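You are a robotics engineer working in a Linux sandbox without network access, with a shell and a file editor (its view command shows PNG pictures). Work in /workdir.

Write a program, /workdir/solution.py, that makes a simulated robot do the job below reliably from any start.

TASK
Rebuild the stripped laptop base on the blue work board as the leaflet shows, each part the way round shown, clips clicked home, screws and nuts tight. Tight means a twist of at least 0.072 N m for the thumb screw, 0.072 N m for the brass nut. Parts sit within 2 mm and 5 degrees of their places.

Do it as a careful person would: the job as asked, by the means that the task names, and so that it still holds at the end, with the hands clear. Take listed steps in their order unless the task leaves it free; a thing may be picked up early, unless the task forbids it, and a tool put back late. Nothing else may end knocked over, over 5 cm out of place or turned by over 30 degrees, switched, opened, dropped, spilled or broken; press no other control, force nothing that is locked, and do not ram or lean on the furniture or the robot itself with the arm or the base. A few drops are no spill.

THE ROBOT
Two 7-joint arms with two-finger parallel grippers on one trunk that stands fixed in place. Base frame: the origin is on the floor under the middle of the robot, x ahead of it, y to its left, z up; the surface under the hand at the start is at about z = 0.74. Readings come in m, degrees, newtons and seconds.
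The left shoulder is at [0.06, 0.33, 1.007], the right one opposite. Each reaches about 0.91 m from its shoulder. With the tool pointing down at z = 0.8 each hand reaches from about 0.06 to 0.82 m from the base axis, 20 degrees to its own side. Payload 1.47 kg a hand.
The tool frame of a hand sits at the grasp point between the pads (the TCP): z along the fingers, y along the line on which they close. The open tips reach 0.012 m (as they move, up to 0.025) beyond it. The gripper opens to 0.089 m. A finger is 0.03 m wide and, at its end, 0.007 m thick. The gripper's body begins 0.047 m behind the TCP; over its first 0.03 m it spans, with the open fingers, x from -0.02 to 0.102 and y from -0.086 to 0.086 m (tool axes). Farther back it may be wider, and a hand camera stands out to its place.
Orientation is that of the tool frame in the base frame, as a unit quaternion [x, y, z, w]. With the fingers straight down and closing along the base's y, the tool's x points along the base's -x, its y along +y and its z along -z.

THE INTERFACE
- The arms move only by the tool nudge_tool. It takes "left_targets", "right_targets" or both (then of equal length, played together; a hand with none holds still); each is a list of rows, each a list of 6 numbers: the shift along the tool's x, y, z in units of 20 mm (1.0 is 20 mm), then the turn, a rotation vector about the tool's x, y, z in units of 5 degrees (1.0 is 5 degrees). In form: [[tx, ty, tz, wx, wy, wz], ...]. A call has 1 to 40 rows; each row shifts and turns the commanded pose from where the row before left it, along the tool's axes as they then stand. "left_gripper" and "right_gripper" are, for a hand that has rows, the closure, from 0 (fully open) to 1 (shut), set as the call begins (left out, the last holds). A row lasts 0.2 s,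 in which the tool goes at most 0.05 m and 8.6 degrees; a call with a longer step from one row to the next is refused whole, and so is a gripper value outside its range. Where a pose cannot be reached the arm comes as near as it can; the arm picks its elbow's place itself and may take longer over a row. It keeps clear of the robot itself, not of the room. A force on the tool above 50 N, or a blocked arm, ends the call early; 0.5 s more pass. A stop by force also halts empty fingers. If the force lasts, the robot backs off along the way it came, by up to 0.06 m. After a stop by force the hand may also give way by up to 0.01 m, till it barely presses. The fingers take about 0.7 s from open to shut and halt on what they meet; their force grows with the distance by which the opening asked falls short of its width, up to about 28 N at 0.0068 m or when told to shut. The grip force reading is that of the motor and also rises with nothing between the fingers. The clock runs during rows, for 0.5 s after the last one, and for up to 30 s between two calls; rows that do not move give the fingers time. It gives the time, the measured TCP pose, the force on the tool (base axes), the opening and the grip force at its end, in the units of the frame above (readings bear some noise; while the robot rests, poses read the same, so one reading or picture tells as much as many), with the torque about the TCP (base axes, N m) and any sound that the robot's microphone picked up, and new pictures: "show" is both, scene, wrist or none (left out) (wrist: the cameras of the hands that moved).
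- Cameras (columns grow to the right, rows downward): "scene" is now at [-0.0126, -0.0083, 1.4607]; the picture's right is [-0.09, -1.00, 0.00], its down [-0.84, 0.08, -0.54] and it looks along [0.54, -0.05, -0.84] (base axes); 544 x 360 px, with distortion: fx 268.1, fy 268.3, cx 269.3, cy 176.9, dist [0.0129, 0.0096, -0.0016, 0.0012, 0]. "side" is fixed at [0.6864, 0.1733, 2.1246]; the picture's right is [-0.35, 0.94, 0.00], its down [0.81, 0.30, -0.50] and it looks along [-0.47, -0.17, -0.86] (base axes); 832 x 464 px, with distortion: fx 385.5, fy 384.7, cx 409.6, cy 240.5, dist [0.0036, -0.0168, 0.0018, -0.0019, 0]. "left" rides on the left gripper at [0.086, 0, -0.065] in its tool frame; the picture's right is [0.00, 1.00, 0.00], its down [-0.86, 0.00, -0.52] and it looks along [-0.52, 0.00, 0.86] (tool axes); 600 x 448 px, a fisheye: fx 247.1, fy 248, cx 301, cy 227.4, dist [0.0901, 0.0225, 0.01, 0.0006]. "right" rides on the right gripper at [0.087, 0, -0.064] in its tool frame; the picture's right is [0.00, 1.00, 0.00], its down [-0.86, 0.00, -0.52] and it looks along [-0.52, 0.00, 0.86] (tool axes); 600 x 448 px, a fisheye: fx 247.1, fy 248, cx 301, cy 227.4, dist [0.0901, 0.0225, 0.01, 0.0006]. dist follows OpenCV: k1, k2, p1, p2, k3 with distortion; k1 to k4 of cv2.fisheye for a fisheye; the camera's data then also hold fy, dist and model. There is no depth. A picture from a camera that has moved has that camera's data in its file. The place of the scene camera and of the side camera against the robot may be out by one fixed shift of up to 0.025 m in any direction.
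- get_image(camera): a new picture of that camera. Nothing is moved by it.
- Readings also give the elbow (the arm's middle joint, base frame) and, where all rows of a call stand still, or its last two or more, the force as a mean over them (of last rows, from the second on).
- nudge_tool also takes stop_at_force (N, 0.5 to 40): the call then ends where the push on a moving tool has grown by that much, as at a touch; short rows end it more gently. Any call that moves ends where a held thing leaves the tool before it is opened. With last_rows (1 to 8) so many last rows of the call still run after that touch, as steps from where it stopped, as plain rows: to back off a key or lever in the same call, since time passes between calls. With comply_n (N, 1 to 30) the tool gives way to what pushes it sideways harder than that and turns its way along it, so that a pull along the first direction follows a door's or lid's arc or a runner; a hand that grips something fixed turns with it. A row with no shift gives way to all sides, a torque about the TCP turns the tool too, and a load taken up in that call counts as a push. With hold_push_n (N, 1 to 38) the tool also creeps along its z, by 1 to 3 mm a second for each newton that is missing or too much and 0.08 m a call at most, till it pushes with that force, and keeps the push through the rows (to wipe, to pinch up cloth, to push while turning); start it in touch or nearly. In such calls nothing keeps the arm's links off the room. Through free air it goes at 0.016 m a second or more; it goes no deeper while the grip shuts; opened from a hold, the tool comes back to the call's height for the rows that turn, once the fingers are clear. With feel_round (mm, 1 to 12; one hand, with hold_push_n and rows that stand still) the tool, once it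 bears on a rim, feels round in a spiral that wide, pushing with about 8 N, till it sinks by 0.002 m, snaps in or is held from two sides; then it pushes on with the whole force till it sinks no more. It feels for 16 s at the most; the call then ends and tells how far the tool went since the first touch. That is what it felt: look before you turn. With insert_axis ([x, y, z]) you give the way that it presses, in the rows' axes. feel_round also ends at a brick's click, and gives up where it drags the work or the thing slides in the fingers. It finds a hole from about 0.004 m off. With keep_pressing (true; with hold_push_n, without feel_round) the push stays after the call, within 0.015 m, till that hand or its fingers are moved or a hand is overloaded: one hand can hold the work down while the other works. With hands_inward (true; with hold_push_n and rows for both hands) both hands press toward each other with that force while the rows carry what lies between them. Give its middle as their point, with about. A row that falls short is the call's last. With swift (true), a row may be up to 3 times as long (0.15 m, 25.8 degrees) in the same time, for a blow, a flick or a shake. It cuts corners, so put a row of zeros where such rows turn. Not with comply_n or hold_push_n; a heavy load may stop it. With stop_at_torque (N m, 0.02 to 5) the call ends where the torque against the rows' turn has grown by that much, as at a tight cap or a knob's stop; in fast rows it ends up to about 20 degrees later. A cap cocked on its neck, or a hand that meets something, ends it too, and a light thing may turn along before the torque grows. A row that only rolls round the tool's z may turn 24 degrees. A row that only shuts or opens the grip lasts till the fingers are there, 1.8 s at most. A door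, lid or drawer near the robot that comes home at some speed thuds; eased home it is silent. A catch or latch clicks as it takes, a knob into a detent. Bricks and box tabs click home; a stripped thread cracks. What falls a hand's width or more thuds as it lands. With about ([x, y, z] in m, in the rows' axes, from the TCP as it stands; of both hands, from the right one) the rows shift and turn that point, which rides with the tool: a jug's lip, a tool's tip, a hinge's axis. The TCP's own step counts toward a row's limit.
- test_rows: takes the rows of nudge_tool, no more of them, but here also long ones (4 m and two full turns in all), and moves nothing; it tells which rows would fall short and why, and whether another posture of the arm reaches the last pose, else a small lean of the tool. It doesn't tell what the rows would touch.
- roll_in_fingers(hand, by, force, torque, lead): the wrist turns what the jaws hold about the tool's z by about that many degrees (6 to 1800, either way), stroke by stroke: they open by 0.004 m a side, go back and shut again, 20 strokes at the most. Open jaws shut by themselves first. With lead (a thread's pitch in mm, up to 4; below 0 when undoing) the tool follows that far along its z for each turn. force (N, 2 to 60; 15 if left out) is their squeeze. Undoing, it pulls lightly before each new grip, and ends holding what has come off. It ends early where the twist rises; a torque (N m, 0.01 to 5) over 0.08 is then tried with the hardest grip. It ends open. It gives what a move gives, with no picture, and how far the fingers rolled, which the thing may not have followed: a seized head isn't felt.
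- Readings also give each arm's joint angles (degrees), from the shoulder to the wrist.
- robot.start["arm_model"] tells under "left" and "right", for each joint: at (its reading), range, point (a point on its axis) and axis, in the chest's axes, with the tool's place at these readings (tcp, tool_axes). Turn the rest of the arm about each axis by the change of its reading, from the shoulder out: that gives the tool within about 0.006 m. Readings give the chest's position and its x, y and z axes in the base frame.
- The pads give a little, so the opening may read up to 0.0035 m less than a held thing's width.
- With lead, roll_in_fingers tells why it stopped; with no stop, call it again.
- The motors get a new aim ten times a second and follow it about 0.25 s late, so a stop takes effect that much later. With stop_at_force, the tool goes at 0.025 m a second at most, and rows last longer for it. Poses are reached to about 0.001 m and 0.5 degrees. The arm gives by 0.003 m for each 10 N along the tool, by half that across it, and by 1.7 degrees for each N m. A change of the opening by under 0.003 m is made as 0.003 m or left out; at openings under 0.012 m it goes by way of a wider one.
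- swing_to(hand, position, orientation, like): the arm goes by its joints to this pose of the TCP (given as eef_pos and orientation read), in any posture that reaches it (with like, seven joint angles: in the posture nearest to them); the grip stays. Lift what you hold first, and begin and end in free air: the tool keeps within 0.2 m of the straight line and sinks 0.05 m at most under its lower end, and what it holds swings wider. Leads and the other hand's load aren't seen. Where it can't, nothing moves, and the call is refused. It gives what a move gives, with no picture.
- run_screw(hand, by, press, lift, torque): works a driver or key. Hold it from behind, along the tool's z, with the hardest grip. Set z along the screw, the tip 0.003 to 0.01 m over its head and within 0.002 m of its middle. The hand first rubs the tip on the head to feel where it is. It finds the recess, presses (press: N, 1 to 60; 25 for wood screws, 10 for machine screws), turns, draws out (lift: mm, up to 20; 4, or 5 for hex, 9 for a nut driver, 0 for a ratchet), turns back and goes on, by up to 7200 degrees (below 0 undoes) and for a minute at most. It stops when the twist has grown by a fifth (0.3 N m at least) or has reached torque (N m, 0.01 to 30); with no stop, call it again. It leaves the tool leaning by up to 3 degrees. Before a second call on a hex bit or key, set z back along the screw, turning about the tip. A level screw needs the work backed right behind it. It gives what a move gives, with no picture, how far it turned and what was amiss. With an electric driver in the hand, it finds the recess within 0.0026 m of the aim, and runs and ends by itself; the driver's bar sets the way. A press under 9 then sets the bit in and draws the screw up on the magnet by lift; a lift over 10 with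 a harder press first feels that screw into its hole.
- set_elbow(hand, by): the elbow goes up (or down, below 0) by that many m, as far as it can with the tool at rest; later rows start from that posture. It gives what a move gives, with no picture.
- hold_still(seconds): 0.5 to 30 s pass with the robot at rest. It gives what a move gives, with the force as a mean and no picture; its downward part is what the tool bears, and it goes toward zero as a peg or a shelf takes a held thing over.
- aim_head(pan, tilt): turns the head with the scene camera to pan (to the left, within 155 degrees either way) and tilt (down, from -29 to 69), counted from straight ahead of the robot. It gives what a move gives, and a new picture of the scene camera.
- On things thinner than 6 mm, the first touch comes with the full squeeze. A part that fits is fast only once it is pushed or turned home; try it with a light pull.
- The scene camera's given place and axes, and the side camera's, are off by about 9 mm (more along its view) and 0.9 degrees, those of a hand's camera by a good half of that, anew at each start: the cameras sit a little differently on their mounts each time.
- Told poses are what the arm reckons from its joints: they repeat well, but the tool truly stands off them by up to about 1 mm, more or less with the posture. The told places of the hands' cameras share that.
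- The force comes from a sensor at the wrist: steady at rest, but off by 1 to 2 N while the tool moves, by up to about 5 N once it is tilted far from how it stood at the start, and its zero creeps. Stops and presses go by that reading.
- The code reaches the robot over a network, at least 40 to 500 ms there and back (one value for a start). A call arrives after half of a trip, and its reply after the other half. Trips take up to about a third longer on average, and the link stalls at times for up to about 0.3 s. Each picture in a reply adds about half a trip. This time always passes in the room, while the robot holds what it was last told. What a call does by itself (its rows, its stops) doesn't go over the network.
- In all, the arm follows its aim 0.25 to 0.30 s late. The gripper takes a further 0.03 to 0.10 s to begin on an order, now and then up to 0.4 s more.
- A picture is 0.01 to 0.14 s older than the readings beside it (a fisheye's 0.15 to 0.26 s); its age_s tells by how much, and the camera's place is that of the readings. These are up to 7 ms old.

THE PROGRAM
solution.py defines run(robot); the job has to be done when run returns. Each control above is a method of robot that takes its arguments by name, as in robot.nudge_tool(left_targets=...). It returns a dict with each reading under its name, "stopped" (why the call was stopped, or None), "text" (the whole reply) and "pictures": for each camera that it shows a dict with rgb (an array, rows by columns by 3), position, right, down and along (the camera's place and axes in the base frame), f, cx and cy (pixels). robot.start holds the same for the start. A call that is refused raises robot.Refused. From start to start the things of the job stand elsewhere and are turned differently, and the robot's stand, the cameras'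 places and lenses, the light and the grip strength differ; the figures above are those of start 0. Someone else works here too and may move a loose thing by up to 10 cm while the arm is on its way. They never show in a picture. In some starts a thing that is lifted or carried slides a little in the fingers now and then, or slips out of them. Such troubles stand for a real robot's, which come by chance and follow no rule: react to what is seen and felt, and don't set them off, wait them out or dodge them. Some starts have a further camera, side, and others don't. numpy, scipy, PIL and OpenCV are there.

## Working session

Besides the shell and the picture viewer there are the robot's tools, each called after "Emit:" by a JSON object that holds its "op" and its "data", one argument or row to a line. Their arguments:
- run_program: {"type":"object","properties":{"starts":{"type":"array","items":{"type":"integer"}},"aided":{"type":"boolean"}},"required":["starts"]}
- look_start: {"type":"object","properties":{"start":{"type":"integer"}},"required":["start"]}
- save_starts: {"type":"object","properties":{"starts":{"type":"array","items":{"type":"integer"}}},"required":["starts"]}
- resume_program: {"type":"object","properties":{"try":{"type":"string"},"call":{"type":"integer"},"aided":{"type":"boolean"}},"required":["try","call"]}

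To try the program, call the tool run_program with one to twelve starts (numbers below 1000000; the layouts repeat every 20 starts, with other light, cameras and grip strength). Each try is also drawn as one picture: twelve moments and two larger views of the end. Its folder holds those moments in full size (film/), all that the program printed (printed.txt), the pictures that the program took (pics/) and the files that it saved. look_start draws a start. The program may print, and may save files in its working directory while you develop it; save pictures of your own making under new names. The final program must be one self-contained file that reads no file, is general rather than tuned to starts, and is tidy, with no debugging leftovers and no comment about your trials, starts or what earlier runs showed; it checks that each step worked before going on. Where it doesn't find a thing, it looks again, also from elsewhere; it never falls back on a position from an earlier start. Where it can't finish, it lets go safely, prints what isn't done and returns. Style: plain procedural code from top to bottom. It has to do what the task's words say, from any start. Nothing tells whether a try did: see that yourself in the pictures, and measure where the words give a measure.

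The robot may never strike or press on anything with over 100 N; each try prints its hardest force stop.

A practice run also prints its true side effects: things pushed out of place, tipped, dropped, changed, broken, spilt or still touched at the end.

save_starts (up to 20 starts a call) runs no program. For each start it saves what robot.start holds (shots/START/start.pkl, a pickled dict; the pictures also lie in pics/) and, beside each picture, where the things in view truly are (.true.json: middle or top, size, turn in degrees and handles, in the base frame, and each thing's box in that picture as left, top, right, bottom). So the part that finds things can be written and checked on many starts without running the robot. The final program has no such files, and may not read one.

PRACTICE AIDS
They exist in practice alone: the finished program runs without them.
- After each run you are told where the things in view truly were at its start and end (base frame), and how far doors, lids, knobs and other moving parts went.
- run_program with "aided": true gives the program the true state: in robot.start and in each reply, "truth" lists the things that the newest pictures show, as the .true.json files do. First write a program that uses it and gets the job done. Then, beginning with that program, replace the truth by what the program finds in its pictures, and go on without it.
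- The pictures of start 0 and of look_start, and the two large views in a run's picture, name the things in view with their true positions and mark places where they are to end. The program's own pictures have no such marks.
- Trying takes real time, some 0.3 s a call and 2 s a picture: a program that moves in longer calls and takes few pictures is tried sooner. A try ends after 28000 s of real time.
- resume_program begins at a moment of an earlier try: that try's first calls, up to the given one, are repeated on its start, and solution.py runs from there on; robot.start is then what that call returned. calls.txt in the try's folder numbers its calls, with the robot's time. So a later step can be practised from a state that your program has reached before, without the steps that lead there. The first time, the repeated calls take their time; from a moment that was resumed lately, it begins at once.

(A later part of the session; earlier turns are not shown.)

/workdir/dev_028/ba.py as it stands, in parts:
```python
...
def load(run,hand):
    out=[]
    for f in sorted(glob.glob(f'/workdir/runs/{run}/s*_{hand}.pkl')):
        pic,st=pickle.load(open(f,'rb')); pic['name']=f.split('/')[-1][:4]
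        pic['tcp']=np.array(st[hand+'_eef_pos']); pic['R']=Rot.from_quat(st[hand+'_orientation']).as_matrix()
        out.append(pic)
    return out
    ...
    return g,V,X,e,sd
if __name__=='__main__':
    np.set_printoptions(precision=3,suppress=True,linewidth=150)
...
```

```bash
cd /workdir/dev; cat p9_handle.py
```

```text
# ---------------------------------------------------------------- taking things

def look_at(hand, thing):
    return account_for([look(hand)], thing)[0]


def above(hand, thing, tool, back=70):
    """A pose with the camera close over a thing, or less far back, and the wrist turned as nearly as can be like the given tool's."""
    height = max(corners_of(SHAPES[thing["name"]], thing["pose"])[:, 2].max(), level_of_board() + 15) + 42
    over = shift(*centre_of(thing)[:2], height) @ turn("z", yaw_of(tool @ DOWN)) @ DOWN
    poses = {angle: over @ turn("z", angle) @ shift(-back, 0, 0) for angle in range(-120, 121, 30)}

    def cost(angle):
        pose = poses[angle]
        return math.dist(pose[:3, 3], within_reach(hand, pose)[:3, 3]) + abs(angle) / 3 + 5 * max(abs(wrist_angle(hand, pose) - 180) - 168, 0)

    return clear_of_things(within_reach(hand, poses[min(poses, key=cost)]), FULL_GAP, 10)


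def look_round(hand, thing):
    """Pictures of a small thing from all sides."""
    views, wrists = [], (35, 130, 230, 325)
    for wrist in wrists if present_wrist_angle(hand) < 180 else wrists[::-1]:
        pose = upright(hand, middle_of(thing["name"], thing["pose"]) + [0, 0, 48], wrist)
        travel(hand, clear_of_things(within_reach(hand, pose), FULL_GAP, 12), height=62)
        views.append(look_at(hand, thing))
    return views


def credible(sighting, allowance):
    """Whether a close look shows a thing well enough; among the many shapes inside the base that takes more."""
    x, y, _ = carry(inverse(world["base"]["pose"]), middle_of(sighting["name"], sighting["pose"]))
    return sighting["rating"] + allowance > (1.6 if abs(x) < 105 and abs(y) < 150 else 0.6)


def size_up(thing, hand, tool):
    """Takes first pictures of a thing: one from above, and more if it has fallen or is in doubt. Returns them, or None if it isn't there."""
    views = []
    park(other_hand(hand))
    for back in (70, 5) if thing["fallen"] else (70,):
        travel(hand, above(hand, thing, tool, back), FULL_GAP)
        views.append(look_at(hand, thing))
    sighting = examine(thing, views)
    if thing["name"] in ("jack", "nut", "speaker") and credible(sighting, 0) and (sighting["rating"] < 3.5 or tilt_of(sighting["pose"]) > 30):
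        thing.update(sighting)
        views += look_round(hand, thing)
        sighting = examine(thing, views)
    if not credible(sighting, 0.8 * (len(views) > 2)):
        return None
    thing.update(sighting)
    return views


def stand_over(thing, seat, hand, views):
    """Brings a hand right over a thing, with a look at each stop. Returns the plan, or None if the thing isn't there any more."""
    name = thing["name"]
    for moves in range(4):
        plan = plan_grasp(thing, seat, [hand])
        if plan is None:
            return None
        ready = clear_of_things(plan["tool"] @ shift(0, 0, -22), plan["gap"] + 25, 4)
        note("plan", plan["hand"], plan["purpose"], plan["held"], plan["gap"], plan["cost"], plan["grounded"], plan["crowded"])
        if moves and close(ready, tool_pose(hand), 8, 12):
            break
        travel(hand, ready, min(plan["gap"] + 25, FULL_GAP), height=62)
        if not close(ready, tool_pose(hand), 6, 4):
            note("UNREACHED", inverse(ready) @ tool_pose(hand))
            world["unreached"].append((hand, plan["tool"]))
        if moves < 3:
            views.append(look_at(hand, thing))
            sighting = examine(thing, views)
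            if not credible(sighting, 0.8) or agreement_with(name, sighting["pose"], views[-1]) < 0.25 and not thing.get("doubted"):
                return None
            thing.update(sighting)
    move({hand: [ready @ shift(0, 0, 3)]}, {hand: plan["gap"]}, stride=4, rest=1)
    return plan


def approach(thing, seat):
    """Looks closely at a thing till the better hand stands right over it, ready to take it. Returns the plan, or None."""
    hand = min(HANDS, key=lambda hand: strain(hand, upright(hand, centre_of(thing), 180)))
    plan = plan_grasp(thing, seat, HANDS)
    for doubted in (False, True):
        hand, tool = (plan["hand"], plan["tool"]) if plan else (hand, upright(hand, centre_of(thing), 180))
        views = size_up(thing, hand, tool)
        if views is None:
            return None
        plan = plan_grasp(thing, seat, HANDS)
        mine = plan if plan is None or plan["hand"] == hand else plan_grasp(thing, seat, [hand])
        if plan and (doubted or mine["cost"] < plan["cost"] + 10):
            thing["doubted"] = doubted
            if ready := stand_over(thing, seat, hand, views):
                return ready
        note("AGAIN")
        thing["fallen"] = True
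    return None


def holds(plan):
    return max(plan["width"] - 3, 0.8) < gap_of(plan["hand"]) < plan["width"] + 2 and plan["hand"] not in world["slipped"]


def seen_in_hand(thing, grip, view):
    """The pose in the tool's frame at which a view shows a held thing, and how well it agrees."""
    view = {**view, "blockers": view["blockers"][:1]}
    pose, agreement = fit(SHAPES[thing["name"]], view["tool"] @ grip, [view], [2, 0.5, 1.5, 1, 3, 1], (6, 3, 2, 1.5), view["tool"])
    return inverse(view["tool"]) @ pose, agreement


def surface_of(thing, grip, view):
    """Points on a held thing, in its own frame, and the tones that a view shows there."""
    pose = view["tool"] @ grip
    rows, columns, _, distances = covered(SHAPES[thing["name"]], pose, view, 2, view["blockers"][:1])
    points = carry(view["pose"], world["rays"][view["camera"]][rows, columns] * distances[:, None])
    return carry(inverse(pose), points), view["tones"][rows, columns]


def unlikeness(surface, grip, view):
    """How little a view shows a held thing's surface where a grip puts it: from 0, just alike, to 1, unrelated."""
    points = carry(view["tool"] @ grip, surface[0])
    seen = in_sight(view, points)
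    if seen.sum() < 0.3 * len(seen) + 5:
        return 1.0
    now, before = sample(view["tones"], project(view, points[seen])[None])[0], surface[1][seen]
    return 1 - float(unit((now - now.mean(0)).ravel()) @ unit((before - before.mean(0)).ravel()))


def lower_round(thing, plan):
    """Lowers the open fingers round a thing. Tells whether they got there.

    Beside a thing that is thin or low they feel for the ground, and beside the heat sink's pipe for its plate."""
    beyond = 4 if thing["name"] == "heat sink" else 2.5 * plan["grounded"]
    short = advance(plan["hand"], plan["tool"] @ shift(0, 0, beyond), 4, 4) - beyond
    note("down", short, (inverse(plan["tool"]) @ tool_pose(plan["hand"]))[:3, 3], gap_of(plan["hand"]), reading(plan["hand"], "force"))
    arrived = short < max(beyond - 0.5, 2)
    if arrived and beyond and short > 0.7 - beyond:
        plan["tool"] = plan["tool"] @ shift(0, 0, -short)
    return arrived


def shut(thing, plan):
    """Shuts the fingers on a thing; on the ground they press down meanwhile, so that they don't ride up over its edge."""
    hand, start, presses = plan["hand"], aim_of(plan["hand"]), plan["grounded"] and thing["name"] in LIGHTLY_HELD
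    world["slipped"].discard(hand)
    if presses:
        move({hand: [pushed(hand, start, 1.5)]})
        note("preload", reading(hand, "force"))
    for squeeze in (2, 8) if thing["name"] in LIGHTLY_HELD else (8,):
        set_gap(hand, max(plan["width"] - squeeze, 0))
    if presses:
        note("pinched", gap_of(hand), (tool_pose(hand) - start)[:3, 3], reading(hand, "force"))
        move({hand: [start]})


def take(thing, plan):
    """Takes hold of a thing, and notes how it sits in the hand. Tells whether it holds."""
    hand = plan["hand"]
    if lower_round(thing, plan):
        shut(thing, plan)
        error = inverse(tool_pose(hand)) @ plan["tool"]
        note("shut", error, gap_of(hand), reading(hand, "force"), reading(hand, "grasp_force"))
        if holds(plan):
            view = look(hand)
            plan["grip"] = shift(error[0, 3], 0, error[2, 3]) @ turn("y", rotation_of(error)[1]) @ inverse(plan["held"])
            plan["seen"] = seen_in_hand(thing, plan["grip"], view)[0]
            plan["surface"] = surface_of(thing, plan["seen"], view)
            note("in hand", (plan["seen"] - plan["grip"])[:3, 3], rotation_of(plan["seen"] @ inverse(plan["grip"])))
            thing.update(pose=plan["pose"], guessed=False, fumbles=0)
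            world["snapped"] = False
            return True
        set_gap(hand, plan["gap"])
    world["failed"].append((plan["tool"], plan["gap"]))
    thing.update(misses=thing["misses"] + (0.3 if thing["rating"] > 3 else 1), fumbles=thing["fumbles"] + 1, fallen=True)
    world["upset"] = True
    withdraw(hand, 30)
    return False


def drag(thing, hand):
    """Drags a thing that the fingers can't get round a little way, under their tips."""
    tool, way = plan_drag(thing, hand)
    travel(hand, clear_of_things(tool @ shift(0, 0, -8), 0, 2), 0, height=62)
    if move({hand: [tool @ shift(0, 0, 6)]}, stride=2, stop_at_force=3)["stopped"]:
        start = pushed(hand, aim_of(hand), 1.5)
        move({hand: [start]})
        note("drag", (start - tool)[2, 3], way, reading(hand, "force"))
        move({hand: [shift(*way) @ start]}, stride=2, hold_push_n=5, stop_at_force=14)
        note("dragged", (aim_of(hand) - start)[:3, 3], reading(hand, "force"))
        thing["pose"] = shift(*(aim_of(hand) - start)[:3, 3] / 2) @ thing["pose"]
    thing.update(fumbles=0, fallen=True)
    world["failed"] = [(tool, 0)]
    withdraw(hand, 30)


def still_held(thing, plan):
    """Notes where a held thing now is, or where it was lost. Tells whether it is still in the hand."""
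    thing["pose"] = tool_pose(plan["hand"]) @ plan["grip"]
    if not holds(plan):
        note("LOST", thing["name"], thing["pose"], gap_of(plan["hand"]))
        thing["lost"] = world["upset"] = True
    return holds(plan)


def bring(thing, plan, pose):
    """Carries a held thing to a pose of the tool or just above it, or lets it go if it is fast. Tells whether it is still held."""
    hand, start = plan["hand"], aim_of(plan["hand"])
    heaviest = min(reading(hand, "force")[2], 0) - (8 if thing["name"] == "battery" else 3.5)
    stopped = move({hand: [start @ shift(0, 0, -12)]}, stride=4, stop_at_force=12)["stopped"]
    if holds(plan) and (stopped or reading(hand, "force")[2] < heaviest):
        note("FAST", reading(hand, "force"))
        move({hand: [start]}, stride=3)
        thing.update(misses=thing["misses"] + 1, fast=True)
        release(plan)
        return False
    if still_held(thing, plan):
        travel(hand, pose, load=(thing, plan))
    return still_held(thing, plan)


def release(plan):
    set_gap(plan["hand"], min(plan["width"] + 4.5, FULL_GAP))
    withdraw(plan["hand"], 24, 2)


def lay_down(thing, plan, seat):
    """Lays a held thing on a free part of the board. A flat one that is held on edge is leaned, so that it topples face up."""
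    name, hand = thing["name"], plan["hand"]
    place = free_place(thing, hand, seat)
    lying = laid_flat(name, upright(hand, place, 100 if present_wrist_angle(hand) < 180 else 260) @ plan["grip"])
    if abs(lying[2, 2]) < 0.5 and np.ptp(corners_of(SHAPES[name])[:, 2]) <= OFFERED + 3:
        lying = spin(20 * np.cross(lying[:3, 2], [0, 0, 1])) @ lying
    lying = shift(*(place - middle_of(name, lying))[:2], place[2] - corners_of(SHAPES[name], lying)[:, 2].min()) @ lying
    pose = lying @ inverse(plan["grip"])
    if bring(thing, plan, shift(0, 0, 14) @ pose):
        height = corners_of(SHAPES[name], thing["pose"])[:, 2].min() - place[2]
        move({hand: [shift(0, 0, -height - 0.5) @ aim_of(hand)]}, stride=3, stop_at_force=4)
        note("laid", (tool_pose(hand) - pose)[:3, 3], reading(hand, "force"))
        if still_held(thing, plan):
            thing["fallen"] = True
            release(plan)


def hand_over(thing, plan, seat):
    """Turns a held thing's top toward the other hand, which takes it from there. Returns that hand's plan, or None."""
    name, giver, taker = thing["name"], plan["hand"], other_hand(plan["hand"])
    inverted = plan["grip"][2, 2] > 0.5
    beside = min((on_board(-30, y, 72) for y in (235, -235)), key=lambda point: abs(point[1]))
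    place, yaw, lean, across = ([430, 0, level_of_board() + 190], 90, 90, [1, 0, 0]) if inverted else (beside, -90, -35, [0, 0, -1])
    offering = shift(*place) @ turn("z", yaw * side_of(giver)) @ DOWN @ turn("y", lean)
    if not bring(thing, plan, within_reach(giver, offering @ turn("y", -lean))):
        return None
    travel(giver, offering, load=(thing, plan))
    note("offering", inverse(offering) @ tool_pose(giver), reading(giver, "joint angles"))
    if not (still_held(thing, plan) and close(tool_pose(giver), offering, 40, 6)):
        lay_down(thing, plan, seat)
        return None
    held = frame([0, 0, 0], [0, 0, -1], plan["grip"][:3, :3].T @ across)
    corners = corners_of(SHAPES[name], inverse(held))
    top = corners[corners[:, 2] < corners[:, 2].min() + TAKEN]
    width, views, (x, y, _) = np.ptp(top[:, 1]), [], (top.min(0) + top.max(0)) / 2
    if np.ptp(corners[:, 2]) < OFFERED:
        x = 2 * x - (inverse(held) @ plan["held"])[0, 3]
    held = held @ shift(x, y, top[:, 2].min() + TAKEN - tip_length(width - 1))
    posture = [15, 14, 0, 140, 98, 85, -154] if inverted else [40, 35, -25, 105, 85, 60, -130]
    swing(taker, thing["pose"] @ held @ shift(-45, 0, -90), posture)
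    for x, z in ((-45, -30), (0, -22)):
        travel(taker, thing["pose"] @ held @ shift(x, 0, z), min(width + 33, FULL_GAP))
        views.append(look(taker))
        thing["pose"], agreement = fit(SHAPES[name], thing["pose"], views, [3, 3, 3, 1, 1, 0.01], (9, 5, 3, 1.5), thing["pose"],
                                       [(fingers(gap_of(giver), 0.6), tool_pose(giver))])
        note("offered", (inverse(tool_pose(giver)) @ thing["pose"] - plan["grip"])[:3, 3], agreement, inverse(thing["pose"] @ held) @ tool_pose(taker))
    direct = name in THREADED and best_turn(name, taker, seat, held, 315)[0] < 25
    taking = {"hand": taker, "pose": thing["pose"], "held": held, "tool": thing["pose"] @ held, "width": width, "gap": width + 8,
              "grounded": False, "purpose": "put" if direct else "move"}
    move({taker: [taking["tool"] @ shift(0, 0, -15)]}, {taker: taking["gap"]}, stride=4, rest=1)
    if agreement > 0.25 and holds(plan) and not (name == "screw" and shows_other_end(thing["pose"], views)) and take(thing, taking):
        set_gap(giver, min(plan["width"] + 10, FULL_GAP))
        aside = shift(*-10 * thing["pose"][:3, 2]) @ aim_of(giver)
        move({giver: [aside, aside @ shift(0, 0, -50)]}, stride=15)
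        park(giver)
        unwind(taker)
        thing["upended"] = False
        return taking
    park(taker)
    lay_down(thing, plan, seat)
    return None


# ---------------------------------------------------------------- fitting parts

PATIENCE = 1000  # seconds for one part


def refit_host(step, views, extra=()):
    """Fits the base or the mainboard to views from near a seat, and lets all that is fitted follow."""
< truncated lines 296-319 >
...lan["grip"] = seen


def start_thread(hand):
    """Turns a screw or nut that stands on its thread by most of a turn. Tells whether it then holds against a light pull."""
    start = aim_of(hand)
    down = pushed(hand, start, 2.5)
    play({hand: [start] + [down @ turn("z", angle) for angle in np.arange(0, present_wrist_angle(hand) - 40, 15)]}, stop_at_torque=0.15)
    note("turned", inverse(start) @ tool_pose(hand), reading(hand, "force"), reading(hand, "moment"))
    end = shift(*(start - down)[:3, 3]) @ aim_of(hand)
    move({hand: [end @ shift(0, 0, -2.5)]}, stride=2.5, rest=2)
    pull = -reading(hand, "force")[2]
    note("pulled", inverse(start) @ tool_pose(hand), reading(hand, "force"))
    move({hand: [end]})
    return pull > 1.2


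def put(thing, step, plan):
    """Brings a held part on to its seat and lets it go there. Tells whether it did."""
    name, hand = thing["name"], plan["hand"]
    entry, force, landing = ENTRIES[name]
    wrist = 315 if name in THREADED else present_wrist_angle(hand)
    turned = turn("z", best_turn(name, hand, seat_of(step), inverse(plan["grip"]), wrist)[1])

    def goal(height):
        return shift(0, 0, height) @ seat_of(step) @ turned @ inverse(plan["grip"])

    def offset():
        return inverse(seat_of(step) @ turned) @ tool_pose(hand) @ plan["grip"]

    for attempt in range(2):
        if not bring(thing, plan, within_reach(hand, goal(entry + 9) @ shift(-50, 0, 0))):
            return False
        views = [look(hand)]
        move({hand: skimming(goal(entry + 7), thing, plan) + [goal(entry + 7)]}, stride=25, rest=2)
        if not still_held(thing, plan):
            return False
        views.append(look(hand))
        follow_slip(thing, plan, views[-1], attempt > 0 or name == "mainboard")
        for view in views:
            view["blockers"].append((SHAPES[name], view["tool"] @ plan["grip"]))
        refit_host(step, views)
        move({hand: [goal(entry + 3), goal(-4)]}, stride=1.5, stop_at_force=force)
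        note("touch", offset(), reading(hand, "force"), reading(hand, "moment"), gap_of(hand))
        if (offset()[2, 3] > landing or attempt and name in THREADED) and holds(plan) and name not in LIGHTLY_HELD:
            stay(hand, 3, hold_push_n=force + 1, feel_round=2.5)
            note("felt", offset(), reading(hand, "force"))
            stay(hand, 3, hold_push_n=1)
            note("eased", offset(), reading(hand, "force"))
        landed = offset()[2, 3] <= landing or world["snapped"]
        thing["fast"] = name in THREADED and landed and holds(plan) and start_thread(hand)
        if not holds(plan) or landed and (name not in THREADED or thing["fast"]):
            release(plan)
            thing["pose"] = seat_of(step) @ turned
            return True
    thing["upended"] = name == "nut" and landed
    lay_down(thing, plan, seat_of(step))
    return False


def seated(thing, step, height=None):
    """Whether a part lies in its seat, or so near that pressing or screwing brings it home."""
    name, error = thing["name"], inverse(seat_of(step)) @ thing["pose"]
    twist = 0 if name in ROUND else wrap(yaw_of(error), 180 if name in TURNS else 360)
    height = height or (4.5 if name in THREADED else 3.5 if name in PRESSES else 2)
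    return (math.hypot(*error[:2, 3]) <= (2 if name in CLIPPED else 1.6) and -3 < error[2, 3] <= height
            and abs(twist) <= 3.5 and tilt_of(error) <= 7)


def inspect(thing, step, hand):
    """Looks from two sides at a part under the hand, and notes its pose. Tells whether the pictures show it clearly."""
    name, views = thing["name"], [look_at(hand, thing)]
    travel(hand, above(hand, thing, upright(hand, thing["pose"][:3, 3], easy_wrist(hand))), FULL_GAP, height=62)
    views.append(look_at(hand, thing))
    refit_host(step, views, [(SHAPES[name], thing["pose"])])
    sighting = rated(name, thing["pose"], views, [2, 2, 2, 2, 2, 3], (8, 4, 2, 1.5))
    note("CHECK", name, inverse(seat_of(step)) @ sighting["pose"], sighting["agreement"], sighting["rating"], true_place(name, sighting["pose"]))
    if sighting["agreement"] < 0.3 or sighting["rating"] < 1 or reversed_in(name, sighting["pose"], views):
        return False
    thing["pose"] = sighting["pose"]
    return True


def over_seat(step, hand, bearing, gap, height):
    """The pose with the fingertips at a height over a seat and closing along a bearing, the easier way round."""
    poses = [seat_of(step) @ shift(0, 0, height + tip_length(gap)) @ turn("z", bearing + 90 + flip) @ DOWN for flip in (0, 180)]
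    return min(poses, key=lambda pose: effort(hand, pose))


def press(step, hand, stages):
    """Presses a part down with the fingertips, harder at each stage of force and stride, till it snaps in."""
    bearing, gap, top = PRESSES[step[0]]
    pose = over_seat(step, hand, bearing, gap, top)
    start = pushed(hand, pose, -4)
    travel(hand, start @ shift(0, 0, -6), gap, 3, 62)
    for force, stride in stages:
        if not world["snapped"]:
            move({hand: [start, pushed(hand, pose, 36)]}, stride=stride, stop_at_force=force)
            note("pressed", force, (tool_pose(hand) - pose)[:3, 3], reading(hand, "force"))
    withdraw(hand, 24, 2)


def run_down(hand, point, strokes):
    """Turns a screw or nut between the fingertips by long strokes of the wrist, till it resists. Returns how far."""
    turned = 0
    for _ in range(strokes):
        roll(hand, point, 310, 19)
        reply = roll(hand, point, 50, 10, stop_at_torque=0.1)
        note("stroke", present_wrist_angle(hand), tool_pose(hand)[:3, 3] - point, gap_of(hand), reading(hand, "force"), reading(hand, "moment"))
        turned += 310 - present_wrist_angle(hand)
        if reply["stopped"] or gap_of(hand) < 10.6:
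            break
    return turned


def set_round_head(hand, point, wrist, gap, offset=0):
    """Lowers the open fingertips round a screw or nut till they nearly touch what stands beside it. Returns the point reached."""
    travel(hand, upright(hand, point + [0, 0, 18], wrist) @ shift(offset, 0, 0), gap, 3, 62)
    touched = move({hand: [upright(hand, point - [0, 0, 2], wrist) @ shift(offset, 0, 0)]}, stride=2, stop_at_force=3)["stopped"]
    note("set", touched, tool_pose(hand)[2, 3] - point[2], reading(hand, "force"), reading(hand, "joint angles"))
    return np.r_[point[:2], max(tool_pose(hand)[2, 3] + 0.8, point[2] + 0.2) if touched else point[2] + 1]


def free_sweep(hand, point):
    """The offset and the wrist angles of the longest stroke round a point that the edges of the fingertips have room for."""
    wrists, sweeps = np.arange(40, 321, 3), []
    for offset in (9, -9):
        tips = np.array([carry(upright(hand, point, wrist) @ shift(offset, 0, 0), finger_points(10, 16.5, 0)) for wrist in wrists])
        free = (highest_near(tips, built(), 1) < tips[..., 2] + 0.8).all(1)
        sweeps += [(offset, part) for part in np.split(np.where(free, wrists, 0), np.flatnonzero(np.diff(free)) + 1) if part[0]]
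    return max(sweeps, key=lambda sweep: len(sweep[1]), default=(9, wrists[:1]))


def twist_at(hand, offset):
    """The torque with which a screw, offset from the tool's point along its x, resists the fingers."""
    return reading(hand, "moment")[2] + np.cross(offset / 1000 * tool_pose(hand)[:3, 0], reading(hand, "force"))[2]


def tighten_by_edges(step, hand):
    """Tightens a screw that has a tall neighbour, by short strokes with the edges of the fingertips. Tells whether it is tight.

    A tight screw stops a stroke early, or the fingers slip round it and stay twisted. If they climb off it, the strokes get shorter."""
    head, point, resisted = seat_of(step)[:3, 3] + [0, 0, 5 + tip_length(12)], None, []
    offset, wrists = free_sweep(hand, head)
    note("sweep", offset, wrists[0], wrists[-1])
    while len(wrists) > 9 and len(resisted) < 36 and sum(resisted[-7:]) < 5:
        if point is None:
            point = set_round_head(hand, head, np.median(wrists), 16.5, offset)
        roll(hand, point, wrists[-1], 16.5, offset)
        world["aims"].pop(hand)
        untwisted = twist_at(hand, offset)
        note("back", present_wrist_angle(hand), reading(hand, "force"), reading(hand, "moment"))
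        stopped = "torque grew" in roll(hand, point, wrists[0], 4, offset, stop_at_torque=0.12)["text"]
        note("edge", wrists[-1] - present_wrist_angle(hand), (tool_pose(hand) @ shift(-offset, 0, 0))[:3, 3] - point, gap_of(hand), reading(hand, "force"), reading(hand, "moment"))
        if gap_of(hand) < 10.6:
            let_go_of_head(hand)
            point, wrists = None, wrists[3:-3]
        elif stopped:
            resisted.append(wrists[-1] - present_wrist_angle(hand) < 40)
        else:
            resisted.append(len(resisted) > 13 and twist_at(hand, offset) > untwisted + 0.055)
    return sum(resisted) >= 3


def tighten_by_rolling(hand, point):
    """Turns a screw or nut till it is tight, and tries that once more from another side. Tells whether it is.

    If it resists too soon, the fingertips may have caught on something beside it, and they go a little higher."""
    turned, stops, doubts = 0, 0, 2
    for wrist in (200, 150) * 3:
        if not stops:
            turned += run_down(hand, point, 8 if turned < 700 else 2)
        roll(hand, point, wrist, 19)
        text = ask("roll_in_fingers", hand=hand, by=120, force=25, torque=0.12, lead=0.05)["text"]
        note("rolled", turned, tool_pose(hand)[:3, 3] - point, gap_of(hand), reading(hand, "force"), reading(hand, "joint angles"))
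        rolled = re.search(r"fingers rolled: (-?[\d.]+)", text)
        stops = (2 if stops and float(rolled[1]) < 30 else 1) if rolled and "twist" in text else 0
        if stops and turned < 700 and doubts:
            point, stops, doubts = point + [0, 0, 0.4], 0, doubts - 1
        if stops == 2 or "nothing" in text:
            break
    return stops == 2


def tighten(step, hand):
    """Screws home a screw or nut that stands on its thread. Tells whether it is tight."""
    seat = seat_of(step)
    swept = carry(seat, [(*point, 0) for radius in (12, 18, 24) for point in arc(0, 0, radius, 0, 355, 72)])
    height = max(heights_under(swept, built()).max() - seat[2, 3], 4)
    point = set_round_head(hand, seat[:3, 3] + [0, 0, height + tip_length(12)], easy_wrist(hand), 19)
    if height > 6.6:
        run_down(hand, point, 3)
        let_go_of_head(hand)
        tight = tighten_by_edges(step, hand)
    else:
        tight = tighten_by_rolling(hand, point)
    let_go_of_head(hand)
    return tight


def let_go_of_head(hand):
    set_gap(hand, 16.5)
    withdraw(hand, 20)


def screw_home(thing, step, hand, fast):
    """Tightens a screw or nut, if need be once more with the nearer hand. Tells whether it is tight, or else still in its seat."""
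    nearer = min(HANDS, key=lambda hand: from_shoulder(hand, seat_of(step)[:3, 3])[0])
    for hand in (hand, nearer):
        if tighten(step, hand):
            return True
        note("NOT TIGHT")
        park(other_hand(nearer))
        travel(nearer, above(nearer, thing, upright(nearer, centre_of(thing), 180), 5), FULL_GAP)
        if not (inspect(thing, step, nearer) and seated(thing, step) or fast):
            return False
    world["doubts"].append(step)
    return True


def secure(thing, step, hand):
    """Looks whether a part is in its seat, and presses or screws it home. Tells whether it is home."""
    name, fast = thing["name"], thing.pop("fast", False)
    if not (fast and name in THREADED or inspect(thing, step, hand) and seated(thing, step)):
        return False
    if name in THREADED:
        return screw_home(thing, step, hand, fast)
    if name in CLIPPED:
        if not world["snapped"]:
            press(step, hand, ((26, 3), (38, 2), (40, 4)))
        thing["loose_in_seat"] = not (world["snapped"] or fast and seated(thing, step, 1))
    elif name in PRESSES and not seated(thing, step, 1):
        press(step, hand, ((8, 2),))
        thing["loose_in_seat"] = not (inspect(thing, step, hand) and seated(thing, step, 1.6))
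    return not thing.get("loose_in_seat")


def in_seat(thing, step):
    """Whether a part that is found at its seat needs no more than pressing or screwing home."""
    loose = thing.pop("loose_in_seat", False)
    thing["fast"] = thing.get("fast") and math.dist(thing["pose"][:2, 3], seat_of(step)[:2, 3]) < 5
    return thing["fast"] or seated(thing, step) and not loose


def next_part(step, leads):
    """The loose part for a step: the nearest to its seat, unless that has often been missed. None if there is none.

    While fewer parts of the kind are known than are needed, it takes up one of the leads."""
    def loose():
        return [thing for thing in world["things"] if thing["name"] == step[0] and not thing.get("fitted")]

    needed = sum(later[0] == step[0] for later in STEPS[STEPS.index(step):])
    if sum(thing["misses"] < 3 for thing in loose()) < needed:
        world["things"] += [{**lead, "guessed": True, "fallen": True} for lead in itertools.islice(leads, 1)]
    return min(loose(), key=lambda thing: math.dist(thing["pose"][:2, 3], seat_of(step)[:2, 3]) + 1000 * (thing["misses"] // 3), default=None)


def move_part(thing, step, plan):
    """Takes a part, and puts it on its seat or where it is better had. Returns the hand that seated it, or None."""
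    if thing["name"] in DRAGGED and thing["rating"] > 2.5 and thing["fumbles"] >= 2 - plan["crowded"]:
        drag(thing, plan["hand"])
        return None
    if not take(thing, plan):
        return None
    if plan["purpose"] == "hand over":
        plan = hand_over(thing, plan, seat_of(step))
    if plan and plan["purpose"] == "move":
        lay_down(thing, plan, seat_of(step))
    elif plan and put(thing, step, plan):
        return plan["hand"]
    return None


def do_step(step):
    """Finds a part and fits it, beginning anew from wherever it lies if something goes wrong. Tells whether it did."""
    name, before = step[0], overview(min(HANDS, key=lambda hand: math.dist(tool_pose(hand)[:3, 3], on_board(0, 0, 0))))
    leads, deadline = look_for(name, seat_of(step)[:3, 3], before), world["readings"]["time"] + PATIENCE
    world.update(snapped=False, upset=False, failed=[], unreached=[])
    while world["readings"]["time"] < deadline:
        thing = next_part(step, leads)
        if thing is None:
            return False
        plan = approach(thing, seat_of(step))
        hand = plan and (plan["hand"] if in_seat(thing, step) else move_part(thing, step, plan))
        if hand and secure(thing, step, hand):
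            thing["fitted"] = True
            return True
        if plan is None or thing.get("lost"):
            world["things"] = all_but(thing)
            if not thing.get("guessed"):
                leads = look_for(name, centre_of(thing), before)
        thing["fallen"] = True
    return False
```

```bash
cd /workdir; python - <<'E'
import json,glob,re,os
d='runs/028_start315'
calls=[l.split() for l in open(d+'/calls.txt')]
for f in sorted(glob.glob(d+'/pics/*.json')):
    j=json.load(open(f))
    n=os.path.basename(f)[:-5]
    if n.startswith('000'): print(n, list(j.keys()))
    p=j.get('position')
    print(n, [round(x,3) for x in p] if p else None, end=' | ')
E
```

```text
000_left ['position', 'right', 'down', 'along', 'f', 'cx', 'cy', 'fy', 'dist', 'model', 'age_s']
000_left [0.323, 0.218, 1.123] | 000_right ['position', 'right', 'down', 'along', 'f', 'cx', 'cy', 'fy', 'dist', 'model', 'age_s']
000_right [0.36, -0.124, 1.083] | 000_scene ['position', 'right', 'down', 'along', 'f', 'cx', 'cy', 'fy', 'dist', 'model', 'age_s']
000_scene [-0.005, 0.008, 1.468] | 000_side ['position', 'right', 'down', 'along', 'f', 'cx', 'cy', 'fy', 'dist', 'model', 'age_s']
000_side [-0.612, 1.8, 1.992] | 005_left [0.383, 0.085, 0.955] | 008_left [0.514, 0.016, 0.955] | 010_left [0.487, -0.038, 0.872] | 013_left [0.573, -0.117, 0.873] | 015_left [0.66, -0.038, 0.873] | 021_right [0.395, -0.047, 0.959] | 023_right [0.525, 0.025, 0.959] | 025_right [0.477, -0.019, 0.878] | 028_right [0.569, 0.053, 0.877] | 030_right [0.649, -0.032, 0.877] | 036_left [0.403, 0.382, 0.959] | 037_right [0.399, -0.346, 0.958] | 039_left [0.388, 0.238, 0.958] | 040_right [0.388, -0.201, 0.958] | 042_left [0.5, 0.236, 0.958] | 043_right [0.5, -0.199, 0.958] | 046_left [0.601, 0.234, 0.958] | 047_right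 [0.601, -0.197, 0.958] | 049_left [0.609, 0.386, 0.959] | 050_right [0.608, -0.347, 0.957] | 052_left [0.51, 0.385, 0.958] | 053_right [0.508, -0.347, 0.958] | 057_right [0.637, 0.019, 0.988] | 060_right [0.529, -0.335, 0.87] | 062_right [0.575, -0.278, 0.863] | 067_right [0.575, -0.278, 0.842] | 071_right [0.695, -0.084, 0.866] | 073_right [0.745, -0.085, 0.864] | 080_right [0.741, -0.076, 0.866] | 082_right [0.673, -0.083, 0.869] | 088_right [0.637, 0.02, 0.988] | 091_right [0.366, 0.294, 0.87] | 093_right [0.296, 0.245, 0.861] | 095_right [0.338, 0.365, 0.861] | 098_right [0.456, 0.305, 0.861] | 100_right [0.385, 0.2, 0.861] | 103_right [0.474, 0.285, 0.854] | 107_right [0.473, 0.285, 0.832] | 114_left [0.559, -0.117, 0.917] | 116_left [0.559, -0.149, 0.95] | 121_left [0.56, -0.168, 0.938] | 134_right [0.634, 0.022, 0.986] | 138_left [0.559, 0.29, 0.871] | 140_left [0.558, 0.224, 0.871] | 142_left [0.484, 0.256, 0.867] | 145_left [0.61, 0.232, 0.868] | 147_left [0.617, 0.364, 0.867] | 149_left [0.49, 0.355, 0.868] | 151_left [0.509, 0.373, 0.858] | 154_left [0.549, 0.315, 0.87] | 156_left [0.513, 0.369, 0.87] | 158_left [0.37, 0.303, 0.87] | 160_left [0.37, 0.368, 0.871] | 162_left [0.538, 0.282, 0.939] | 165_left [0.523, 0.402, 0.938] | 167_left [0.62, 0.4, 0.938] | 169_left [0.626, 0.282, 0.938] | 172_left [0.456, 0.389, 0.871] | 174_left [0.527, 0.389, 0.865] | 178_left [0.526, 0.388, 0.843] | 181_left [0.501, 0.084, 0.866] | 184_left [0.501, 0.034, 0.864] | 188_left [0.5, 0.035, 0.871] | 190_left [0.5, 0.105, 0.872] | 192_left [0.636, 0.019, 0.987] | 194_left [0.592, 0.408, 0.87] | 197_left [0.643, 0.448, 0.87] | 199_left [0.502, 0.438, 0.867] | 201_left [0.625, 0.47, 0.866] | 203_left [0.642, 0.339, 0.867] | 206_left [0.515, 0.339, 0.867] | 208_left [0.511, 0.344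, 0.864] | 212_left [0.511, 0.345, 0.842] | 219_right [0.432, -0.145, 0.979] | 221_right [0.432, -0.138, 1.025] | 225_right [0.432, -0.117, 1.024] | 238_right [0.517, -0.309, 0.87] | 240_right [0.528, -0.245, 0.87] | 242_right [0.528, -0.239, 0.865] | 247_right [0.529, -0.239, 0.844] | 250_right [0.499, -0.043, 0.867] | 252_right [0.498, 0.007, 0.863] | 256_right [0.5, 0.007, 0.871] | 258_right [0.5, -0.063, 0.871] | 260_right [0.636, 0.02, 0.987] | 264_left [0.607, 0.234, 0.87] | 266_left [0.59, 0.166, 0.858] | 270_left [0.59, 0.167, 0.837] | 273_left [0.532, 0.1, 0.855] | 275_left [0.482, 0.1, 0.854] | 279_left [0.482, 0.1, 0.869] | 282_left [0.555, 0.092, 0.87] | 287_left [0.636, 0.02, 0.99] | 289_left [0.518, 0.382, 0.872] | 291_left [0.518, 0.453, 0.872] | 295_left [0.519, 0.452, 0.85] | 299_left [0.625, 0.143, 0.865] | 301_left [0.625, 0.193, 0.863] | 305_left [0.625, 0.193, 0.87] | 307_left [0.625, 0.122, 0.872] | 309_left [0.636, 0.02, 0.988] | 311_left [0.541, 0.226, 0.871] | 313_left [0.611, 0.23, 0.872] | 317_left [0.611, 0.23, 0.849] | 321_left [0.601, 0.159, 0.864] | 323_left [0.651, 0.159, 0.863] | 327_left [0.651, 0.159, 0.873] | 329_left [0.581, 0.155, 0.872] | 331_left [0.637, 0.019, 0.988] | 333_left [0.649, 0.437, 0.87] | 335_left [0.689, 0.504, 0.87] | 339_left [0.688, 0.505, 0.847] | 343_left [0.625, 0.113, 0.864] | 345_left [0.625, 0.064, 0.862] | 349_left [0.625, 0.063, 0.874] | 351_left [0.626, 0.144, 0.871] | 353_left [0.636, 0.021, 0.988] | 356_right [0.674, -0.273, 0.883] | 358_right [0.754, -0.304, 0.879] | 362_right [0.754, -0.303, 0.858] | 366_right [0.619, -0.071, 0.873] | 368_right [0.668, -0.071, 0.871] | 372_right [0.667, -0.072, 0.878] | 374_right [0.589, -0.039, 0.878] | 376_right [0.636, 0.02, 0.988] | 379_left [0.44, 0.45, 0.869] | 381_left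 [0.375, 0.505, 0.863] | 385_left [0.376, 0.505, 0.839] | 392_right [0.559, -0.317, 0.917] | 394_right [0.558, -0.282, 0.948] | 398_right [0.558, -0.264, 0.936] | 406_right [0.49, 0.042, 0.872] | 408_right [0.441, 0.043, 0.869] | 443_right [0.636, 0.02, 0.988] | 446_left [0.605, 0.443, 0.872] | 448_left [0.546, 0.38, 0.863] | 452_left [0.543, 0.376, 0.834] | 459_right [0.56, -0.315, 0.915] | 461_right [0.559, -0.282, 0.946] | 465_right [0.56, -0.264, 0.934] | 473_right [0.587, -0.028, 0.872] | 475_right [0.544, -0.003, 0.869] | 545_right [0.637, 0.02, 0.988] | 547_right [0.435, -0.036, 0.87] | 549_right [0.436, 0.034, 0.865] | 554_right [0.436, 0.034, 0.845] | 557_right [0.582, -0.036, 0.87] | 559_right [0.581, 0.013, 0.864] | 563_right [0.581, 0.013, 0.88] | 565_right [0.582, -0.056, 0.872] | 567_right [0.637, 0.021, 0.988] | 569_right [0.498, -0.221, 0.879] | 572_right [0.523, -0.188, 0.879] | 576_right [0.524, -0.188, 0.857] | 579_right [0.62, -0.072, 0.889] | 581_right [0.669, -0.071, 0.881] | 585_right [0.671, -0.072, 0.883] | 587_right [0.634, -0.094, 0.881] | 589_right [0.636, 0.02, 0.988] | 591_right [0.426, -0.309, 0.869] | 593_right [0.479, -0.354, 0.864] | 597_right [0.479, -0.354, 0.842] | 600_right [0.55, -0.026, 0.879] | 602_right [0.507, -0.001, 0.877] | 636_right [0.637, 0.02, 0.988] | 638_right [0.493, -0.433, 0.87] | 640_right [0.534, -0.487, 0.866] | 644_right [0.535, -0.487, 0.843] | 647_right [0.551, -0.083, 0.881] | 649_right [0.508, -0.058, 0.879] | 681_right [0.637, 0.021, 0.988] | 684_left [0.436, 0.053, 0.87] | 686_left [0.436, 0.123, 0.868] | 690_left [0.436, 0.123, 0.847] | 693_left [0.595, 0.036, 0.877] | 695_left [0.596, 0.086, 0.864] | 699_left [0.597, 0.086, 0.879] | 701_left [0.597, 0.017, 0.879] | 708_left [0.637, 0.02, 0.988] | 710_left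 [0.434, 0.156, 0.869] | 712_left [0.435, 0.225, 0.868] | 716_left [0.436, 0.225, 0.846] | 719_left [0.544, 0.036, 0.873] | 721_left [0.544, 0.086, 0.864] | 725_left [0.544, 0.086, 0.878] | 727_left [0.545, 0.017, 0.876] | 733_left [0.637, 0.019, 0.989] | 735_left [0.455, 0.211, 0.87] | 739_left [0.479, 0.147, 0.866] | 744_left [0.48, 0.147, 0.845] | 747_left [0.541, -0.13, 0.866] | 749_left [0.54, -0.18, 0.865] | 754_left [0.54, -0.18, 0.88] | 756_left [0.539, -0.113, 0.879] | 761_left [0.636, 0.02, 0.989] | 764_right [0.452, -0.118, 0.872] | 766_right [0.521, -0.118, 0.868] | 771_right [0.522, -0.118, 0.846] | 774_right [0.573, -0.062, 0.866] | 776_right [0.623, -0.062, 0.864] | 780_right [0.623, -0.063, 0.879] | 782_right [0.553, -0.064, 0.872] | 787_right [0.636, 0.021, 0.988] | 790_left [0.692, 0.329, 0.874] | 792_left [0.692, 0.397, 0.867] | 796_left [0.692, 0.398, 0.846] | 802_right [0.639, 0.02, 0.987] | 805_left [0.691, 0.204, 0.875] | 807_left [0.691, 0.27, 0.875] | 809_left [0.688, 0.304, 0.869] | 813_left [0.688, 0.301, 0.846] | 816_left [0.665, 0.091, 0.867] | 818_left [0.665, 0.141, 0.863] | 824_left [0.667, 0.141, 0.872] | 826_left [0.66, 0.075, 0.877] | 
```

```bash
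cd /workdir; cat > dev/crop.py <<'E'
import json,sys,glob,os,numpy as np,cv2
def load(d,n):
    f=glob.glob(f'{d}/pics/{n:03d}_*.json')[0]
    j=json.load(open(f)); im=cv2.imread(f[:-5]+'.png')
    return j,im
def proj(j,P):
    R=np.array([j['right'],j['down'],j['along']]); p=(P-np.array(j['position']))@R.T
    K=np.array([[j['f'],0,j['cx']],[0,j['fy'],j['cy']],[0,0,1.]])
    uv,_=cv2.fisheye.projectPoints(p.reshape(-1,1,3),np.zeros(3),np.zeros(3),K,np.array(j['dist'],float))
    return uv.reshape(-1,2)
def ortho(d,n,c,half,z,px=4):
    j,im=load(d,n)
    s=np.arange(-half,half,1/px)/1000
    X,Y=np.meshgrid(c[0]-s,c[1]-s,indexing='ij')
    P=np.stack([X,Y,np.full_like(X,z)],-1).reshape(-1,3)
    uv=proj(j,P).reshape(*X.shape,2).astype(np.float32)
    o=cv2.remap(im,uv[...,0],uv[...,1],cv2.INTER_CUBIC)
    cv2.putText(o,str(n),(4,16),0,0.55,(0,255,255),2)
    return o
if __name__=='__main__':
    d='runs/'+sys.argv[1]; c=[float(x) for x in sys.argv[2].split(',')]; half=float(sys.argv[3]); ns=[int(x) for x in sys.argv[4].split(',')]
    cols=int(sys.argv[5]); px=float(sys.argv[6]) if len(sys.argv)>6 else 4
    t=[ortho(d,n,c,half,c[2],px) for n in ns]
    while len(t)%cols: t.append(t[0]*0)
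    cv2.imwrite('/tmp/crop.png',np.vstack([np.hstack(t[i:i+cols]) for i in range(0,len(t),cols)]))
E
python dev/crop.py 028_start315 0.625,0.105,0.756 40 260,273,275,279,282,287,307,309,329,331,353,376,443,787,802,826 4 4; sed -n 255,290p runs/028_start315/calls.txt | tr '\n' ';'
```

```text
255 520.0 s get_image;256 522.5 s nudge_tool;257 522.6 s get_image;258 524.2 s nudge_tool;259 525.8 s nudge_tool;260 526.9 s nudge_tool;261 527.0 s get_image;262 528.5 s nudge_tool;263 533.4 s nudge_tool;264 533.5 s get_image;265 535.7 s nudge_tool;266 535.9 s get_image;267 539.0 s nudge_tool;268 540.5 s nudge_tool;269 542.3 s nudge_tool;270 542.4 s get_image;271 544.4 s nudge_tool;272 544.5 s get_image;273 548.6 s nudge_tool;274 548.8 s get_image;275 551.5 s nudge_tool;276 551.6 s get_image;277 554.2 s nudge_tool;278 554.3 s get_image;279 556.2 s nudge_tool;280 557.8 s nudge_tool;281 558.9 s nudge_tool;282 559.0 s get_image;283 560.3 s nudge_tool;284 562.5 s nudge_tool;285 562.6 s get_image;286 564.9 s nudge_tool;287 565.0 s get_image;288 568.5 s nudge_tool;289 569.5 s nudge_tool;290 571.1 s nudge_tool;
```

View /tmp/crop.png

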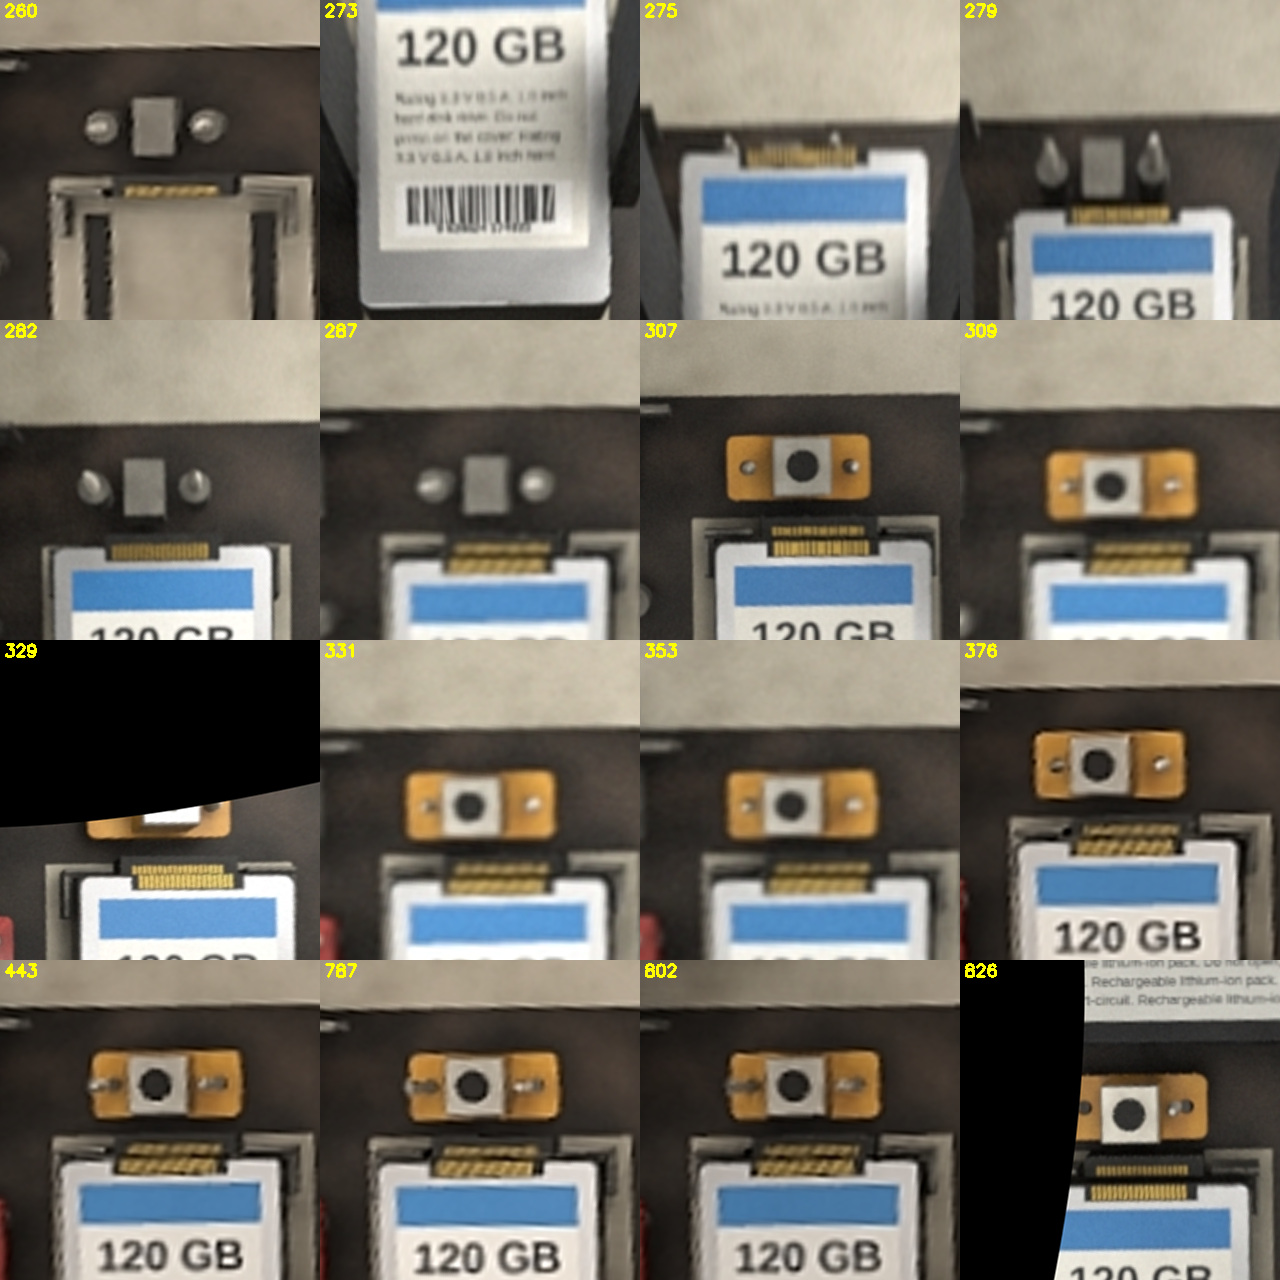

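```bash
cd /workdir; python dev/crop.py 028_start315 0.575,0.06,0.756 100 376,406,408,443 2 3; python - <<'E'
import json,glob
d='/workdir/runs/028_start315'
L=[l.split() for l in open(d+'/calls.txt')]
# picture numbers against calls
print(len(L))
print(' ; '.join(' '.join(l) for l in L[370:450]))
E
ls runs/028_start315 runs/028_start315/film
```

```text
772
371 709.5 s nudge_tool ; 372 711.1 s nudge_tool ; 373 711.9 s nudge_tool ; 374 713.4 s nudge_tool ; 375 715.2 s nudge_tool ; 376 716.8 s nudge_tool ; 377 719.6 s nudge_tool ; 378 722.9 s nudge_tool ; 379 726.8 s nudge_tool ; 380 730.4 s nudge_tool ; 381 734.2 s nudge_tool ; 382 737.9 s nudge_tool ; 383 741.7 s nudge_tool ; 384 745.3 s nudge_tool ; 385 749.1 s nudge_tool ; 386 752.8 s nudge_tool ; 387 756.6 s nudge_tool ; 388 760.2 s nudge_tool ; 389 764.1 s nudge_tool ; 390 767.7 s nudge_tool ; 391 771.6 s nudge_tool ; 392 775.3 s nudge_tool ; 393 779.1 s nudge_tool ; 394 781.8 s nudge_tool ; 395 798.8 s roll_in_fingers ; 396 800.3 s nudge_tool ; 397 812.6 s roll_in_fingers ; 398 814.0 s nudge_tool ; 399 815.2 s nudge_tool ; 400 817.2 s nudge_tool ; 401 817.3 s get_image ; 402 821.0 s nudge_tool ; 403 830.1 s nudge_tool ; 404 830.3 s get_image ; 405 833.4 s nudge_tool ; 406 833.5 s get_image ; 407 835.6 s nudge_tool ; 408 837.2 s nudge_tool ; 409 838.3 s nudge_tool ; 410 838.4 s get_image ; 411 839.9 s nudge_tool ; 412 847.8 s nudge_tool ; 413 850.2 s nudge_tool ; 414 854.8 s swing_to ; 415 856.4 s nudge_tool ; 416 856.5 s get_image ; 417 858.0 s nudge_tool ; 418 858.2 s get_image ; 419 859.5 s nudge_tool ; 420 860.9 s nudge_tool ; 421 862.5 s nudge_tool ; 422 862.6 s get_image ; 423 863.7 s nudge_tool ; 424 865.3 s nudge_tool ; 425 869.9 s nudge_tool ; 426 870.9 s nudge_tool ; 427 873.2 s swing_to ; 428 874.6 s nudge_tool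 ; 429 878.7 s nudge_tool ; 430 878.8 s get_image ; 431 881.1 s nudge_tool ; 432 881.2 s get_image ; 433 883.9 s nudge_tool ; 434 888.1 s nudge_tool ; 435 889.8 s nudge_tool ; 436 890.6 s nudge_tool ; 437 891.6 s nudge_tool ; 438 893.4 s nudge_tool ; 439 895.1 s nudge_tool ; 440 898.1 s nudge_tool ; 441 901.4 s nudge_tool ; 442 905.3 s nudge_tool ; 443 908.9 s nudge_tool ; 444 912.7 s nudge_tool ; 445 916.3 s nudge_tool ; 446 920.0 s nudge_tool ; 447 921.0 s nudge_tool ; 448 922.2 s nudge_tool ; 449 928.2 s nudge_tool ; 450 930.8 s nudge_tool
runs/028_start315:
calls.txt
film
film.png
pics
printed.txt
solution.py

runs/028_start315/film:
00_0s.png
01_42s.png
02_115s.png
03_191s.png
04_285s.png
05_401s.png
06_502s.png
07_705s.png
08_994s.png
09_1225s.png
10_1440s.png
11_1646s.png
```

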